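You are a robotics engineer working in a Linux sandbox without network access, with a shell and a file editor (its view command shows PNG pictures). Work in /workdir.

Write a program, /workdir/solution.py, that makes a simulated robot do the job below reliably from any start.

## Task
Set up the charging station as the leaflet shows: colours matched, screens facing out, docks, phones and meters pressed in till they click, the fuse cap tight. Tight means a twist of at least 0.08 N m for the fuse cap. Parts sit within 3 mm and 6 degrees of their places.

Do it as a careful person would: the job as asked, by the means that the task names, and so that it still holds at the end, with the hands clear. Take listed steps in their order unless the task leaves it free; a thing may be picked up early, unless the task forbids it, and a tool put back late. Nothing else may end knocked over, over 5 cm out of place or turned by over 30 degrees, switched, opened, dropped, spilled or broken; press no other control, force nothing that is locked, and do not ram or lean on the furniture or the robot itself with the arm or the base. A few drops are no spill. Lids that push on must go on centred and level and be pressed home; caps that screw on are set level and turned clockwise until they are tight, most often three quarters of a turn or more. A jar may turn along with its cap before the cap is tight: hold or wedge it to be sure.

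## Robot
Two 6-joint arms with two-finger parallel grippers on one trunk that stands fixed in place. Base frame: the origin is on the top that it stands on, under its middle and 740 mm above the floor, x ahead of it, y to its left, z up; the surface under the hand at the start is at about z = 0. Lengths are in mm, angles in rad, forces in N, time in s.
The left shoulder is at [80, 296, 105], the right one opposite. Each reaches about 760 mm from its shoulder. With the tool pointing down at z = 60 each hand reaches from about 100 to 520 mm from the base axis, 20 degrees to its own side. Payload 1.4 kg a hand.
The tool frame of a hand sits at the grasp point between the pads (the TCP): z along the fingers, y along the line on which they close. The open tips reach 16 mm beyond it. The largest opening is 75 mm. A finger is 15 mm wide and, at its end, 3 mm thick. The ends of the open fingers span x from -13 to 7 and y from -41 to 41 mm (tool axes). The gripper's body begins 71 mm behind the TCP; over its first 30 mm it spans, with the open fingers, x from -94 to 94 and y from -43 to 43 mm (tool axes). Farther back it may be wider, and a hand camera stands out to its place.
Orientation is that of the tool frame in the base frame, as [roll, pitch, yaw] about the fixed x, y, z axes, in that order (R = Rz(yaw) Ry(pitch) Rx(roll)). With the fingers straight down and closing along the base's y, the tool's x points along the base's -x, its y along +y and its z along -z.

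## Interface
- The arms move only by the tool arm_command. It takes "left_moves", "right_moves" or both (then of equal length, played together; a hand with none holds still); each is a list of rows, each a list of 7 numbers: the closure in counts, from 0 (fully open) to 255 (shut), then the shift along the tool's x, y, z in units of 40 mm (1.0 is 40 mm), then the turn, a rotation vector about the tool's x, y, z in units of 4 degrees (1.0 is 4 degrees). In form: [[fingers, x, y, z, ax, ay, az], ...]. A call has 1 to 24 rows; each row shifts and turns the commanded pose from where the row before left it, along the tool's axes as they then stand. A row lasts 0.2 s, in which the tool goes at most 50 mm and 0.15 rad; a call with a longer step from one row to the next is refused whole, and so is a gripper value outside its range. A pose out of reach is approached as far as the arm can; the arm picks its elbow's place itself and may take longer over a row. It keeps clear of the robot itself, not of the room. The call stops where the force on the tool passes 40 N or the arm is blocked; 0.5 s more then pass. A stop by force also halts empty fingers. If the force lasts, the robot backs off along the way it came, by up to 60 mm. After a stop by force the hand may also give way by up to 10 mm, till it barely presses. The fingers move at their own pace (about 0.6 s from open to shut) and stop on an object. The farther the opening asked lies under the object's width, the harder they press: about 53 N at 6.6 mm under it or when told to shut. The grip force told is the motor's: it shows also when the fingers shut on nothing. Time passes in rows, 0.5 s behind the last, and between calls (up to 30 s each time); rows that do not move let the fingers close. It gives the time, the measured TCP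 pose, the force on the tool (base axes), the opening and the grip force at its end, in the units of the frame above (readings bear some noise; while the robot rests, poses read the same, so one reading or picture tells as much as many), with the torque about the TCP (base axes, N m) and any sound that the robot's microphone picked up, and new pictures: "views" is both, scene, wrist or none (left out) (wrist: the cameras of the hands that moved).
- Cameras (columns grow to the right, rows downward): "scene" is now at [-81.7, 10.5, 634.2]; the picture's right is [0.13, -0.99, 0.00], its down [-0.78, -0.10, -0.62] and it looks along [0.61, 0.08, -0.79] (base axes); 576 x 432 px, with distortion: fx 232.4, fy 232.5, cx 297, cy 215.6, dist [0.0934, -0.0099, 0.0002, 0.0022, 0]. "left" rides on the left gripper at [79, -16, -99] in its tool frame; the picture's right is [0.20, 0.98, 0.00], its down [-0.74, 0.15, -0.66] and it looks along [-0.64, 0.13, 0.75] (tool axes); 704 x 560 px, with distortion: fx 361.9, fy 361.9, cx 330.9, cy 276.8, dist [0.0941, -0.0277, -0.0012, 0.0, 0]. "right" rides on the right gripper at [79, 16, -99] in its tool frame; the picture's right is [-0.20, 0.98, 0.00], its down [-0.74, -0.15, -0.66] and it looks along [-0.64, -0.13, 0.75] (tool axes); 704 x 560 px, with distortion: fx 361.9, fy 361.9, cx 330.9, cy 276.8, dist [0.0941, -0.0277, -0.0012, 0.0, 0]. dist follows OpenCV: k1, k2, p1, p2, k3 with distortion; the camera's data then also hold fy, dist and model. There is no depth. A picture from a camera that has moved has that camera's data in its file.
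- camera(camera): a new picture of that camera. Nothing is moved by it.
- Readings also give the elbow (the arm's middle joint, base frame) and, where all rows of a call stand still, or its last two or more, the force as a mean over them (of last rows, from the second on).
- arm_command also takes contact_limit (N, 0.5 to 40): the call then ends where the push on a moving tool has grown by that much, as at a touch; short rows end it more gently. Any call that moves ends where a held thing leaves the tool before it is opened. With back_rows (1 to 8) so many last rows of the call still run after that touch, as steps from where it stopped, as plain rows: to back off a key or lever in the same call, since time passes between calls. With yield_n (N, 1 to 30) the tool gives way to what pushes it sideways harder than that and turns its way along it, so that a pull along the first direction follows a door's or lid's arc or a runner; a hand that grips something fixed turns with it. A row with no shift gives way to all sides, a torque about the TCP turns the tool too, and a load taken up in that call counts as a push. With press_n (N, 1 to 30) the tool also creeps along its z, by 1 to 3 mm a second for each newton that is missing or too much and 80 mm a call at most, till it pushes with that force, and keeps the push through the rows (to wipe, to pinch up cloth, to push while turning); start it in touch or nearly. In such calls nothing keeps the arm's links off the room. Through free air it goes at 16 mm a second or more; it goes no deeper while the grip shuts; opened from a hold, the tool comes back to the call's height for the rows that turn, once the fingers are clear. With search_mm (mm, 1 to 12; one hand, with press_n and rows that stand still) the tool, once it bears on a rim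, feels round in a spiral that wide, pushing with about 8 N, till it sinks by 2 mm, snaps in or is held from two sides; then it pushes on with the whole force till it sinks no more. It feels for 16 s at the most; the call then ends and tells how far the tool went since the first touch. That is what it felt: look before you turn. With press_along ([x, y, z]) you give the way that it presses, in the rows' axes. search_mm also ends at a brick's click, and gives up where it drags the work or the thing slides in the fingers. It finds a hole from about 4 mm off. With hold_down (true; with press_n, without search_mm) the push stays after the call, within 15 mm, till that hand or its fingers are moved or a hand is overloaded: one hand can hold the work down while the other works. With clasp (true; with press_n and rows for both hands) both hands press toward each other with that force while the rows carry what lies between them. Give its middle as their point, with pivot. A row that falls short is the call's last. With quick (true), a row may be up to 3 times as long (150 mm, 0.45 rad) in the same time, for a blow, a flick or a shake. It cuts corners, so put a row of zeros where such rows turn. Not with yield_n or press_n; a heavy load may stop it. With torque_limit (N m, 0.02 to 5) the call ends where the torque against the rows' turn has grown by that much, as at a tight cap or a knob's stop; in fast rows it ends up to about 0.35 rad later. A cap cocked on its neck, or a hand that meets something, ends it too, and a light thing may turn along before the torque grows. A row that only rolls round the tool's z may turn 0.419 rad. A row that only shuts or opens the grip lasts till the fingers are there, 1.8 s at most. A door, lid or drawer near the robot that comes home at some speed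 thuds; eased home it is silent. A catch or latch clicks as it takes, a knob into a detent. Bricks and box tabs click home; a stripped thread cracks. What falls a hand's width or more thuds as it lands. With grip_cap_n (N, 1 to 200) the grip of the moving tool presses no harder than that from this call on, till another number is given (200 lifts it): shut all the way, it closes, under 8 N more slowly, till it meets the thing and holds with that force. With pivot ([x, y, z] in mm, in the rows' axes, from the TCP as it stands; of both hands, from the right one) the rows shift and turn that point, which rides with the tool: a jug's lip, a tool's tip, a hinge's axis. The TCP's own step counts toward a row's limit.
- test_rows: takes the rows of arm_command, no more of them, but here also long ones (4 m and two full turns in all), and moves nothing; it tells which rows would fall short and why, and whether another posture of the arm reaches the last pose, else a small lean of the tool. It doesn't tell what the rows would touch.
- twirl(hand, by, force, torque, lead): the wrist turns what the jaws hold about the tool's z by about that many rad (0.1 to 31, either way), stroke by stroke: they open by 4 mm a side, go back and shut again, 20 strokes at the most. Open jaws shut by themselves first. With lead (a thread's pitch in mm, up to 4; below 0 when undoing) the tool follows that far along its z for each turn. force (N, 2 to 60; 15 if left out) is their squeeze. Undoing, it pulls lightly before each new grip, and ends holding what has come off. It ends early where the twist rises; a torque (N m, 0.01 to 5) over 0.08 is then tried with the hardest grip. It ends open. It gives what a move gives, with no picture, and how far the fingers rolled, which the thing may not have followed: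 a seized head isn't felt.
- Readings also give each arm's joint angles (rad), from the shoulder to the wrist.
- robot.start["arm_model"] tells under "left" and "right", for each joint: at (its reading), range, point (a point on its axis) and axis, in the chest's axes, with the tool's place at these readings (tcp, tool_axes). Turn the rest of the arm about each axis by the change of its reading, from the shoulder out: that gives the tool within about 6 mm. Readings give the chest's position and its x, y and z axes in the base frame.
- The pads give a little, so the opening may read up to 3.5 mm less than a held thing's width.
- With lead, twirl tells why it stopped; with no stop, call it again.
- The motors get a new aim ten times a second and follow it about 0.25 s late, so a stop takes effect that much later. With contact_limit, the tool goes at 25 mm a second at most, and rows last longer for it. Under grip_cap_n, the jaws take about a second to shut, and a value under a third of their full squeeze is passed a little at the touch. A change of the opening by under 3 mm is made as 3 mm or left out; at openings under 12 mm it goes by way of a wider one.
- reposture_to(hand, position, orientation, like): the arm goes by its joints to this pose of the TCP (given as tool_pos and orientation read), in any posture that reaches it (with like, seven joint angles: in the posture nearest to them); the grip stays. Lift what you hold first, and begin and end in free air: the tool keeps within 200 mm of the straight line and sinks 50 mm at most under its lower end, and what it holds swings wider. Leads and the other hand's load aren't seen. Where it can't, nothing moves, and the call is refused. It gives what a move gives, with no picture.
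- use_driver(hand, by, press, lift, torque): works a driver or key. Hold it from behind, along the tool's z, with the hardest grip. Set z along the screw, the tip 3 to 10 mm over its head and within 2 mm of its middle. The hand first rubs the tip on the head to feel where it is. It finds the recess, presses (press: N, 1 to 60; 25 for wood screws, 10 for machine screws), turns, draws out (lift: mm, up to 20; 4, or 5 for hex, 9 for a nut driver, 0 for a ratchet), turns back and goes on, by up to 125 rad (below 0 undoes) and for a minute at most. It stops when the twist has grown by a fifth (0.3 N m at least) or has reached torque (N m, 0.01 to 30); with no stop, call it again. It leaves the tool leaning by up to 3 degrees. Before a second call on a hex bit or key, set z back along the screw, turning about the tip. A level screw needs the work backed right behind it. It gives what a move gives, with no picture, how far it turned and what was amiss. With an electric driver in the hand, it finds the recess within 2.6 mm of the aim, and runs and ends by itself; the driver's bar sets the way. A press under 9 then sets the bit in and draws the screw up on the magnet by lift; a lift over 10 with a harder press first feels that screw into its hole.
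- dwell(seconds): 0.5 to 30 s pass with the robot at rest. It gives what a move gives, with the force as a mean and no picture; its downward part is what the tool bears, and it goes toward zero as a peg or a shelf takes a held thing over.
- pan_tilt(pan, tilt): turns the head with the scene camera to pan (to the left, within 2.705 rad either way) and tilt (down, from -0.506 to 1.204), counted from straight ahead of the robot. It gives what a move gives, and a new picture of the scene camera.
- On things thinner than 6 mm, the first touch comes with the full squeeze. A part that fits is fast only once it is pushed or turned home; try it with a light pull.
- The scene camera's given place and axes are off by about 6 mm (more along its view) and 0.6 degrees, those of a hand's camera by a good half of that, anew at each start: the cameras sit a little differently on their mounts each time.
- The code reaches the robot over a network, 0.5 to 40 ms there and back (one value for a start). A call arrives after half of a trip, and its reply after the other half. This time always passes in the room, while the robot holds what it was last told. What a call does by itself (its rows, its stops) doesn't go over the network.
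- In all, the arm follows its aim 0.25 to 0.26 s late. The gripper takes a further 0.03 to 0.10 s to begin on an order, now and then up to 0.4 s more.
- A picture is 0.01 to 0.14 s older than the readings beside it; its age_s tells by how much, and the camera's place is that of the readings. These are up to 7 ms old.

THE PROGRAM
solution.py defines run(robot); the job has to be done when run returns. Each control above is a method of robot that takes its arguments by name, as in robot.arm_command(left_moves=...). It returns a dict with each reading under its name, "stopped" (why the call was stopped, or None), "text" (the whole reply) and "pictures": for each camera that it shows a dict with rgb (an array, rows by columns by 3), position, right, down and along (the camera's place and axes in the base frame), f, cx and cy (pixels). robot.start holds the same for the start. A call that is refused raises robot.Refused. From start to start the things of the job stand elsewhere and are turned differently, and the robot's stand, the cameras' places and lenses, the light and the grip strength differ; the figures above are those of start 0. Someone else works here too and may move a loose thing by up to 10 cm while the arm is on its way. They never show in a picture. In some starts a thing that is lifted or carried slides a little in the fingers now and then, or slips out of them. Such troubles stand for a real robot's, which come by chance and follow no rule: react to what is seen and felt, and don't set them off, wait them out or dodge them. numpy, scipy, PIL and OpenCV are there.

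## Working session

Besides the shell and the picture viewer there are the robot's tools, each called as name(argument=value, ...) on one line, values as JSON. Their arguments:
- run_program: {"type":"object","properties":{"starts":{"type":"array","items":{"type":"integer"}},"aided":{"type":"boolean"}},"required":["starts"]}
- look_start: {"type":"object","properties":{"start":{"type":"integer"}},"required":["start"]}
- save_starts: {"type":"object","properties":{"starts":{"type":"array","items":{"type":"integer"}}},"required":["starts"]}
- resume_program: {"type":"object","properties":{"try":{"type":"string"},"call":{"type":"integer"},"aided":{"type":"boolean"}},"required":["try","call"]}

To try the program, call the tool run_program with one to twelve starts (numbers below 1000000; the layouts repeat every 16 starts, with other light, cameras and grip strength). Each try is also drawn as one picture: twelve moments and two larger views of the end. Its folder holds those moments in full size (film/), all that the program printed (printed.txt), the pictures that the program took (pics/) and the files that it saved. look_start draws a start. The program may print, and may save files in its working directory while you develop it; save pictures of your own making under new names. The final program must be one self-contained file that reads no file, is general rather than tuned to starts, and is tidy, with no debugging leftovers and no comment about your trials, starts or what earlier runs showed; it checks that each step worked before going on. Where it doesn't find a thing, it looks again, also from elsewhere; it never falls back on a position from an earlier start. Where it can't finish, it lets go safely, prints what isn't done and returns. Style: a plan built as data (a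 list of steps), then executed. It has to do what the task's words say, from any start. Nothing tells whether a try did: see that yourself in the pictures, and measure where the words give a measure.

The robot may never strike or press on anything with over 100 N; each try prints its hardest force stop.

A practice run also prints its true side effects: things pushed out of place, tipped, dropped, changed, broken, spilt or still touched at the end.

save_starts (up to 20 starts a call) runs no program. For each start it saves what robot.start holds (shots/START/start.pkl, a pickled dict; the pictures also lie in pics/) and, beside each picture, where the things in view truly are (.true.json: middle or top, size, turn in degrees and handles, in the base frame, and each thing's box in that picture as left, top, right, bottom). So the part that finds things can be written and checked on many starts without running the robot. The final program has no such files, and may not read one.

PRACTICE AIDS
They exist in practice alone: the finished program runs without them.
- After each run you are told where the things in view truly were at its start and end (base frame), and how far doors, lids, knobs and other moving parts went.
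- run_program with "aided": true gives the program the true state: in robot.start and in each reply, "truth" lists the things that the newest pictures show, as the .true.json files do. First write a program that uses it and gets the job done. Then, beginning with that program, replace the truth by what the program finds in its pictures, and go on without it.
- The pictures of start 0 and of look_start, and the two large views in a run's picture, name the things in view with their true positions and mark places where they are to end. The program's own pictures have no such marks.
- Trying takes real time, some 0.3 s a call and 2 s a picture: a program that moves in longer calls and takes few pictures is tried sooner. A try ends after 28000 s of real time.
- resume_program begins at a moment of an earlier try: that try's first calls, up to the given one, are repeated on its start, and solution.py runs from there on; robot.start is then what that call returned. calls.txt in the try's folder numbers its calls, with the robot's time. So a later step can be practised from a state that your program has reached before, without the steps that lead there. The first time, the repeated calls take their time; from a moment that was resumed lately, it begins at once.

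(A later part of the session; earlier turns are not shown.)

run_program(starts=[0,1,5,6,9,10], aided=true)

```text
start 0: the program ran to its end; ended at 2730 s after 1641 calls; force stops 0; side effects: none; picture: runs/019_start0/film.png
truly, at the start (base frame, mm): back rest middle [362.0, -293.0, 51.0], turned -93.0 degrees; back rest middle [406.0, -296.0, 51.0], turned -93.0 degrees; back rest middle [450.0, -298.0, 51.0], turned -93.0 degrees; back rest middle [493.0, -300.0, 51.0], turned -93.0 degrees; red dock middle [384.0, -199.0, 15.0], turned -26.0 degrees; red phone middle [417.0, 358.0, 70.0], turned -116.0 degrees; plug-in meter middle [265.0, 40.0, 41.0], turned -94.0 degrees; yellow dock middle [280.0, 263.0, 15.0], turned 63.0 degrees; yellow phone middle [511.0, 312.0, 70.0], turned -116.0 degrees; plug-in meter middle [261.0, -8.0, 41.0], turned -94.0 degrees; green dock middle [298.0, 149.0, 15.0], turned -87.0 degrees; green phone middle [371.0, 381.0, 70.0], turned -116.0 degrees; plug-in meter middle [258.0, -56.0, 41.0], turned -94.0 degrees; blue dock middle [200.0, 181.0, 14.0], turned 139.0 degrees; blue phone middle [464.0, 335.0, 70.0], turned -116.0 degrees; plug-in meter middle [254.0, -104.0, 41.0], turned -94.0 degrees
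truly, at the end (base frame, mm): back rest middle [362.0, -293.0, 51.0], turned -93.0 degrees; back rest middle [406.0, -296.0, 51.0], turned -93.0 degrees; back rest middle [450.0, -298.0, 51.0], turned -93.0 degrees; back rest middle [493.0, -300.0, 51.0], turned -93.0 degrees; red dock middle [440.0, 160.0, 41.0], turned -89.0 degrees; red phone middle [417.0, 358.0, 70.0], turned -116.0 degrees; plug-in meter middle [384.0, -74.0, 57.0], turned -91.0 degrees; yellow dock middle [440.0, 82.0, 41.0], turned -91.0 degrees; yellow phone middle [511.0, 312.0, 70.0], turned -116.0 degrees; plug-in meter middle [384.0, 4.0, 57.0], turned -90.0 degrees; green dock middle [440.0, 4.0, 41.0], turned -89.0 degrees; green phone middle [371.0, 381.0, 70.0], turned -116.0 degrees; plug-in meter middle [384.0, 160.0, 57.0], turned -90.0 degrees; blue dock middle [440.0, -74.0, 41.0], turned -90.0 degrees; blue phone middle [464.0, 335.0, 70.0], turned -116.0 degrees; plug-in meter middle [384.0, 82.0, 57.0], turned -90.0 degrees
the red bay's back rest: the back rest is not where it was
the red bay's back rest: the back rest was not found
the red bay's back rest: the back rest was not found
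the red bay's back rest: the back rest was not found
the yellow bay's back rest: the back rest was not found
the yellow bay's back rest: the back rest was not found
the yellow bay's back rest: the back rest was not found
the yellow bay's back rest: the back rest was not found
the green bay's back rest: the back rest was not found
the green bay's back rest: the back rest was not found
the green bay's back rest: the back rest was not found
the green bay's back rest: the back rest was not found
the blue bay's back rest: the back rest was not found
the blue bay's back rest: the back rest was not found
the blue bay's back rest: the back rest was not found
the blue bay's back rest: the back rest was not found
the green phone: the green phone is not where it was
the green phone: the green phone was not found
the green phone: the green phone was not found
the green phone: the green phone was not found
the red phone: the red phone is not where it was
the red phone: the red phone was not found
the red phone: the red phone was not found
the red phone: the red phone was not found
the blue phone: the blue phone is not where it was
the blue phone: the blue phone was not found
the blue phone: the blue phone was not found
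the blue phone: the blue phone was not found
the yellow phone: the yellow phone is not where it was
the yellow phone: the yellow phone was not found
the yellow phone: the yellow phone was not found
the yellow phone: the yellow phone was not found
not done: the red bay's back rest, the yellow bay's back rest, the green bay's back rest, the blue bay's back rest, the green phone, the red phone, the blue phone, the yellow phone
clock 2730 calls 1641 cpu 200

start 1: the program ran to its end; ended at 1108 s after 672 calls; force stops 1, the hardest at 40 N; side effects: none; picture: runs/019_start1/film.png
truly, at the start (base frame, mm): back rest middle [374.0, -277.0, 51.0], turned -103.0 degrees; back rest middle [417.0, -286.0, 51.0], turned -103.0 degrees; back rest middle [460.0, -296.0, 51.0], turned -103.0 degrees; back rest middle [503.0, -306.0, 51.0], turned -103.0 degrees; red dock middle [316.0, 146.0, 15.0], turned -64.0 degrees; red phone middle [418.0, 257.0, 70.0], turned -93.0 degrees; plug-in meter middle [290.0, -149.0, 41.0], turned -86.0 degrees; yellow dock middle [382.0, 362.0, 15.0], turned -93.0 degrees; yellow phone middle [522.0, 252.0, 70.0], turned -93.0 degrees; plug-in meter middle [293.0, -197.0, 41.0], turned -86.0 degrees; green dock middle [128.0, 36.0, 13.0], turned -55.0 degrees; green phone middle [366.0, 260.0, 70.0], turned -93.0 degrees; plug-in meter middle [296.0, -245.0, 41.0], turned -86.0 degrees; blue dock middle [210.0, 80.0, 15.0], turned -118.0 degrees; blue phone middle [470.0, 255.0, 70.0], turned -93.0 degrees; plug-in meter middle [299.0, -293.0, 41.0], turned -86.0 degrees
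truly, at the end (base frame, mm): back rest middle [459.0, 32.0, 59.0], turned -90.0 degrees; back rest middle [460.0, -46.0, 59.0], turned -90.0 degrees; back rest middle [460.0, -124.0, 59.0], turned -91.0 degrees; red dock middle [440.0, 110.0, 41.0], turned -89.0 degrees; red phone middle [450.0, 110.0, 110.0], turned -89.0 degrees; plug-in meter middle [384.0, -46.0, 57.0], turned -90.0 degrees; yellow dock middle [440.0, 32.0, 41.0], turned -89.0 degrees; yellow phone middle [522.0, 252.0, 70.0], turned -93.0 degrees; plug-in meter middle [384.0, 32.0, 57.0], turned -90.0 degrees; green dock middle [440.0, -46.0, 41.0], turned -90.0 degrees; green phone middle [450.0, -46.0, 110.0], turned -90.0 degrees; plug-in meter middle [384.0, -124.0, 57.0], turned -90.0 degrees; blue dock middle [301.0, -18.0, 15.0], turned -93.0 degrees; blue phone middle [311.0, -18.0, 84.0], turned -93.0 degrees; plug-in meter middle [384.0, 110.0, 57.0], turned -90.0 degrees; fuse cap middle [440.0, -188.0, 50.0], turned -151.0 degrees
the fuse cap: the fuse cap is not where it was
the blue dock: no grip was found for the blue dock
the blue dock: no grip was found for the blue dock
the blue dock: no grip was found for the blue dock
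the blue dock: no grip was found for the blue dock
the yellow phone: the yellow phone is not where it was
the yellow phone: the yellow phone was not found
the yellow phone: the yellow phone was not found
the yellow phone: the yellow phone was not found
not done: the blue dock, the yellow phone
clock 1108 calls 672 cpu 82

start 5: the program ran to its end; ended at 2461 s after 1361 calls; force stops 0; side effects: none; picture: runs/019_start5/film.png
truly, at the start (base frame, mm): back rest middle [419.0, -289.0, 51.0], turned -88.0 degrees; back rest middle [463.0, -288.0, 51.0], turned -88.0 degrees; back rest middle [507.0, -286.0, 51.0], turned -88.0 degrees; back rest middle [551.0, -285.0, 51.0], turned -88.0 degrees; red dock middle [157.0, 0.0, 13.0], turned 86.0 degrees; red phone middle [432.0, 302.0, 70.0], turned -92.0 degrees; plug-in meter middle [319.0, -106.0, 41.0], turned -112.0 degrees; yellow dock middle [121.0, 197.0, 13.0], turned 54.0 degrees; yellow phone middle [535.0, 299.0, 70.0], turned -92.0 degrees; plug-in meter middle [301.0, -150.0, 41.0], turned -112.0 degrees; green dock middle [312.0, 180.0, 15.0], turned -134.0 degrees; green phone middle [379.0, 303.0, 70.0], turned -92.0 degrees; plug-in meter middle [282.0, -195.0, 41.0], turned -112.0 degrees; blue dock middle [243.0, 160.0, 15.0], turned -82.0 degrees; blue phone middle [483.0, 300.0, 70.0], turned -92.0 degrees; plug-in meter middle [264.0, -239.0, 41.0], turned -112.0 degrees
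truly, at the end (base frame, mm): back rest middle [458.0, 160.0, 59.0], turned -90.0 degrees; back rest middle [460.0, 82.0, 59.0], turned -90.0 degrees; back rest middle [461.0, 4.0, 59.0], turned -90.0 degrees; back rest middle [459.0, -74.0, 59.0], turned -90.0 degrees; red dock middle [298.0, 62.0, 15.0], turned -127.0 degrees; red phone middle [306.0, 55.0, 84.0], turned -127.0 degrees; plug-in meter middle [384.0, 160.0, 57.0], turned -90.0 degrees; yellow dock middle [440.0, 82.0, 41.0], turned -91.0 degrees; yellow phone middle [535.0, 299.0, 70.0], turned -92.0 degrees; plug-in meter middle [384.0, 82.0, 57.0], turned -91.0 degrees; green dock middle [440.0, 4.0, 41.0], turned -90.0 degrees; green phone middle [379.0, 303.0, 70.0], turned -92.0 degrees; plug-in meter middle [283.0, -193.0, 41.0], turned -112.0 degrees; blue dock middle [440.0, -74.0, 43.0], turned -90.0 degrees; blue phone middle [483.0, 300.0, 70.0], turned -92.0 degrees; plug-in meter middle [265.0, -238.0, 41.0], turned -112.0 degrees
the back rest did not go into its seat; trying again
the back rest did not go into its seat; trying again
the red dock: no grip was found for the red dock
the red dock: no grip was found for the red dock
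the red dock: no grip was found for the red dock
the red dock: no grip was found for the red dock
the green phone: the green phone is not where it was
the green phone: the green phone was not found
the green phone: the green phone was not found
the green phone: the green phone was not found
the blue phone: the blue phone is not where it was
the blue phone: the blue phone was not found
the blue phone: the blue phone was not found
the blue phone: the blue phone was not found
the yellow phone: the yellow phone is not where it was
the yellow phone: the yellow phone was not found
the yellow phone: the yellow phone was not found
the yellow phone: the yellow phone was not found
the green bay's meter: the meter is not where it was
the green bay's meter: the meter was not found
the green bay's meter: the meter was not found
the green bay's meter: the meter was not found
the blue bay's meter: the meter was not found
the blue bay's meter: the meter was not found
the blue bay's meter: the meter was not found
the blue bay's meter: the meter was not found
not done: the red dock, the green phone, the blue phone, the yellow phone, the green bay's meter, the blue bay's meter
clock 2461 calls 1361 cpu 351

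start 6: the program ran to its end; ended at 966 s after 562 calls; force stops 0; side effects: none; picture: runs/019_start6/film.png
truly, at the start (base frame, mm): back rest middle [361.0, -229.0, 51.0], turned -76.0 degrees; back rest middle [403.0, -218.0, 51.0], turned -76.0 degrees; back rest middle [446.0, -208.0, 51.0], turned -76.0 degrees; back rest middle [489.0, -198.0, 51.0], turned -76.0 degrees; fuse middle [243.0, -192.0, 24.0], turned -95.0 degrees; red dock middle [158.0, 90.0, 13.0], turned -114.0 degrees; red phone middle [337.0, 341.0, 70.0], turned -74.0 degrees; plug-in meter middle [261.0, 0.0, 41.0], turned -95.0 degrees; yellow dock middle [302.0, 131.0, 15.0], turned 38.0 degrees; yellow phone middle [438.0, 370.0, 70.0], turned -73.0 degrees; plug-in meter middle [257.0, -48.0, 41.0], turned -95.0 degrees; green dock middle [236.0, 166.0, 15.0], turned 109.0 degrees; green phone middle [288.0, 324.0, 70.0], turned -74.0 degrees; plug-in meter middle [252.0, -96.0, 41.0], turned -95.0 degrees; blue dock middle [204.0, 244.0, 15.0], turned 126.0 degrees; blue phone middle [388.0, 356.0, 70.0], turned -74.0 degrees
truly, at the end (base frame, mm): back rest middle [461.0, 132.0, 59.0], turned -90.0 degrees; back rest middle [461.0, 54.0, 59.0], turned -90.0 degrees; back rest middle [446.0, -208.0, 51.0], turned -76.0 degrees; back rest middle [489.0, -198.0, 51.0], turned -76.0 degrees; red dock middle [440.0, 210.0, 41.0], turned -89.0 degrees; red phone middle [450.0, 210.0, 110.0], turned -89.0 degrees; plug-in meter middle [261.0, -2.0, 41.0], turned -95.0 degrees; yellow dock middle [440.0, 132.0, 41.0], turned -90.0 degrees; yellow phone middle [437.0, 370.0, 70.0], turned -73.0 degrees; plug-in meter middle [257.0, -50.0, 41.0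], turned -95.0 degrees; green dock middle [440.0, 54.0, 41.0], turned -89.0 degrees; green phone middle [443.0, 58.0, 110.0], turned -89.0 degrees; plug-in meter middle [252.0, -98.0, 41.0], turned -95.0 degrees; blue dock middle [164.0, -42.0, 14.0], turned -29.0 degrees; blue phone middle [387.0, 356.0, 70.0], turned -74.0 degrees; plug-in meter middle [248.0, -146.0, 41.0], turned -95.0 degrees
the red bay's back rest: no grip was found for the back rest
the red bay's back rest: no grip was found for the back rest
the red bay's back rest: no grip was found for the back rest
the red bay's back rest: no grip was found for the back rest
the blue bay's back rest: the back rest is not where it was
the blue bay's back rest: the back rest was not found
the blue bay's back rest: the back rest was not found
the blue bay's back rest: the back rest was not found
the blue dock: the blue dock slipped out of the hand
LOST blue dock
py", line 1234, in route
    poses = [self.part.T] + [seat.T for seat in seats[1:]]
                             ^^^^^^
  File "solution.py", line 1042, in T
    return self.base.T @ self.offset if self.base else self.offset
           ~~~~~~~~~~~~^~~~~~~~~~~~~
ValueError: matmul: Input operand 0 does not have enough dimensions (has 0, gufunc core with signature (n?,k),(k,m?)->(n?,m?) requires 1)

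clock 966 calls 562 cpu 78

start 9: the program ran to its end; ended at 2229 s after 1255 calls; force stops 1, the hardest at 43 N; side effects: none; picture: runs/019_start9/film.png
truly, at the start (base frame, mm): back rest middle [421.0, -314.0, 50.0], turned -88.0 degrees; back rest middle [468.0, -312.0, 51.0], turned -88.0 degrees; back rest middle [512.0, -310.0, 51.0], turned -88.0 degrees; back rest middle [556.0, -309.0, 51.0], turned -88.0 degrees; fuse middle [287.0, -314.0, 24.0], turned -74.0 degrees; red dock middle [368.0, 201.0, 15.0], turned -136.0 degrees; red phone middle [377.0, 307.0, 70.0], turned -75.0 degrees; plug-in meter middle [236.0, -129.0, 41.0], turned -74.0 degrees; yellow dock middle [264.0, 167.0, 15.0], turned 27.0 degrees; yellow phone middle [477.0, 334.0, 70.0], turned -75.0 degrees; plug-in meter middle [248.0, -175.0, 41.0], turned -74.0 degrees; green dock middle [89.0, 77.0, 13.0], turned 109.0 degrees; green phone middle [325.0, 294.0, 70.0], turned -75.0 degrees; plug-in meter middle [261.0, -221.0, 41.0], turned -74.0 degrees; blue dock middle [308.0, 42.0, 15.0], turned 159.0 degrees; blue phone middle [427.0, 320.0, 70.0], turned -75.0 degrees
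truly, at the end (base frame, mm): back rest middle [421.0, -314.0, 50.0], turned -88.0 degrees; back rest middle [468.0, -312.0, 51.0], turned -88.0 degrees; back rest middle [512.0, -310.0, 51.0], turned -88.0 degrees; back rest middle [556.0, -309.0, 51.0], turned -88.0 degrees; red dock middle [440.0, 110.0, 41.0], turned -90.0 degrees; red phone middle [443.0, 113.0, 110.0], turned -90.0 degrees; plug-in meter middle [384.0, 110.0, 57.0], turned -89.0 degrees; yellow dock middle [440.0, 32.0, 41.0], turned -90.0 degrees; yellow phone middle [473.0, 333.0, 70.0], turned -75.0 degrees; plug-in meter middle [384.0, 32.0, 57.0], turned -89.0 degrees; green dock middle [440.0, -46.0, 41.0], turned -90.0 degrees; green phone middle [450.0, -46.0, 110.0], turned -90.0 degrees; plug-in meter middle [261.0, -222.0, 41.0], turned -75.0 degrees; blue dock middle [440.0, -124.0, 41.0], turned -90.0 degrees; blue phone middle [450.0, -124.0, 110.0], turned -90.0 degrees; plug-in meter middle [384.0, -46.0, 57.0], turned -90.0 degrees
the red bay's back rest: the back rest is not where it was
the red bay's back rest: the back rest was not found
the red bay's back rest: the back rest was not found
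the red bay's back rest: the back rest was not found
the yellow bay's back rest: the back rest was not found
the yellow bay's back rest: the back rest was not found
the yellow bay's back rest: the back rest was not found
the yellow bay's back rest: the back rest was not found
the green bay's back rest: the back rest was not found
the green bay's back rest: the back rest was not found
the green bay's back rest: the back rest was not found
the green bay's back rest: the back rest was not found
the blue bay's back rest: the back rest was not found
the blue bay's back rest: the back rest was not found
the blue bay's back rest: the back rest was not found
the blue bay's back rest: the back rest was not found
the yellow phone: the yellow phone is not where it was
the yellow phone: the yellow phone was not found
the yellow phone: the yellow phone was not found
the yellow phone: the yellow phone was not found
the blue bay's meter: no grip was found for the meter
the blue bay's meter: no grip was found for the meter
the blue bay's meter: no grip was found for the meter
the blue bay's meter: no grip was found for the meter
not done: the red bay's back rest, the yellow bay's back rest, the green bay's back rest, the blue bay's back rest, the yellow phone, the blue bay's meter
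clock 2229 calls 1255 cpu 237

start 10: the program ran to its end; ended at 2500 s after 1342 calls; force stops 0; side effects: none; picture: runs/019_start10/film.png
truly, at the start (base frame, mm): back rest middle [459.0, -368.0, 51.0], turned -58.0 degrees; back rest middle [496.0, -345.0, 51.0], turned -58.0 degrees; back rest middle [534.0, -321.0, 51.0], turned -58.0 degrees; back rest middle [571.0, -298.0, 51.0], turned -58.0 degrees; fuse middle [341.0, -269.0, 24.0], turned -63.0 degrees; red dock middle [264.0, 41.0, 15.0], turned -91.0 degrees; red phone middle [332.0, 294.0, 70.0], turned -98.0 degrees; plug-in meter middle [255.0, -98.0, 41.0], turned -63.0 degrees; yellow dock middle [324.0, 40.0, 15.0], turned -9.0 degrees; yellow phone middle [436.0, 279.0, 70.0], turned -98.0 degrees; plug-in meter middle [276.0, -141.0, 41.0], turned -63.0 degrees; green dock middle [216.0, -357.0, 15.0], turned -101.0 degrees; green phone middle [282.0, 301.0, 70.0], turned -98.0 degrees; plug-in meter middle [298.0, -184.0, 41.0], turned -63.0 degrees; blue dock middle [281.0, 175.0, 15.0], turned -120.0 degrees; blue phone middle [384.0, 287.0, 70.0], turned -98.0 degrees
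truly, at the end (base frame, mm): back rest middle [460.0, 110.0, 59.0], turned -90.0 degrees; back rest middle [496.0, -345.0, 51.0], turned -58.0 degrees; back rest middle [534.0, -321.0, 51.0], turned -58.0 degrees; back rest middle [571.0, -298.0, 51.0], turned -58.0 degrees; red dock middle [440.0, 110.0, 41.0], turned -89.0 degrees; red phone middle [332.0, 294.0, 70.0], turned -98.0 degrees; plug-in meter middle [384.0, -124.0, 57.0], turned -89.0 degrees; yellow dock middle [440.0, 32.0, 41.0], turned -91.0 degrees; yellow phone middle [436.0, 279.0, 70.0], turned -98.0 degrees; plug-in meter middle [384.0, -46.0, 57.0], turned -89.0 degrees; green dock middle [440.0, -46.0, 41.0], turned -90.0 degrees; green phone middle [282.0, 301.0, 70.0], turned -98.0 degrees; plug-in meter middle [384.0, 32.0, 57.0], turned -89.0 degrees; blue dock middle [440.0, -124.0, 41.0], turned -91.0 degrees; blue phone middle [384.0, 287.0, 70.0], turned -98.0 degrees; plug-in meter middle [384.0, 110.0, 57.0], turned -90.0 degrees
the yellow bay's back rest: the back rest is not where it was
the yellow bay's back rest: the back rest was not found
the yellow bay's back rest: the back rest was not found
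the yellow bay's back rest: the back rest was not found
the green bay's back rest: the back rest was not found
the green bay's back rest: the back rest was not found
the green bay's back rest: the back rest was not found
the green bay's back rest: the back rest was not found
the blue bay's back rest: the back rest was not found
the blue bay's back rest: the back rest was not found
the blue bay's back rest: the back rest was not found
the blue bay's back rest: the back rest was not found
the green phone: the green phone is not where it was
the green phone: the green phone was not found
the green phone: the green phone was not found
the green phone: the green phone was not found
the red phone: the red phone is not where it was
the red phone: the red phone was not found
the red phone: the red phone was not found
the red phone: the red phone was not found
the blue phone: no grip was found for the blue phone
the blue phone: no grip was found for the blue phone
the blue phone: no grip was found for the blue phone
the blue phone: no grip was found for the blue phone
the yellow phone: the yellow phone is not where it was
the yellow phone: the yellow phone was not found
the yellow phone: the yellow phone was not found
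the yellow phone: the yellow phone was not found
not done: the yellow bay's back rest, the green bay's back rest, the blue bay's back rest, the green phone, the red phone, the blue phone, the yellow phone
clock 2500 calls 1342 cpu 391
```

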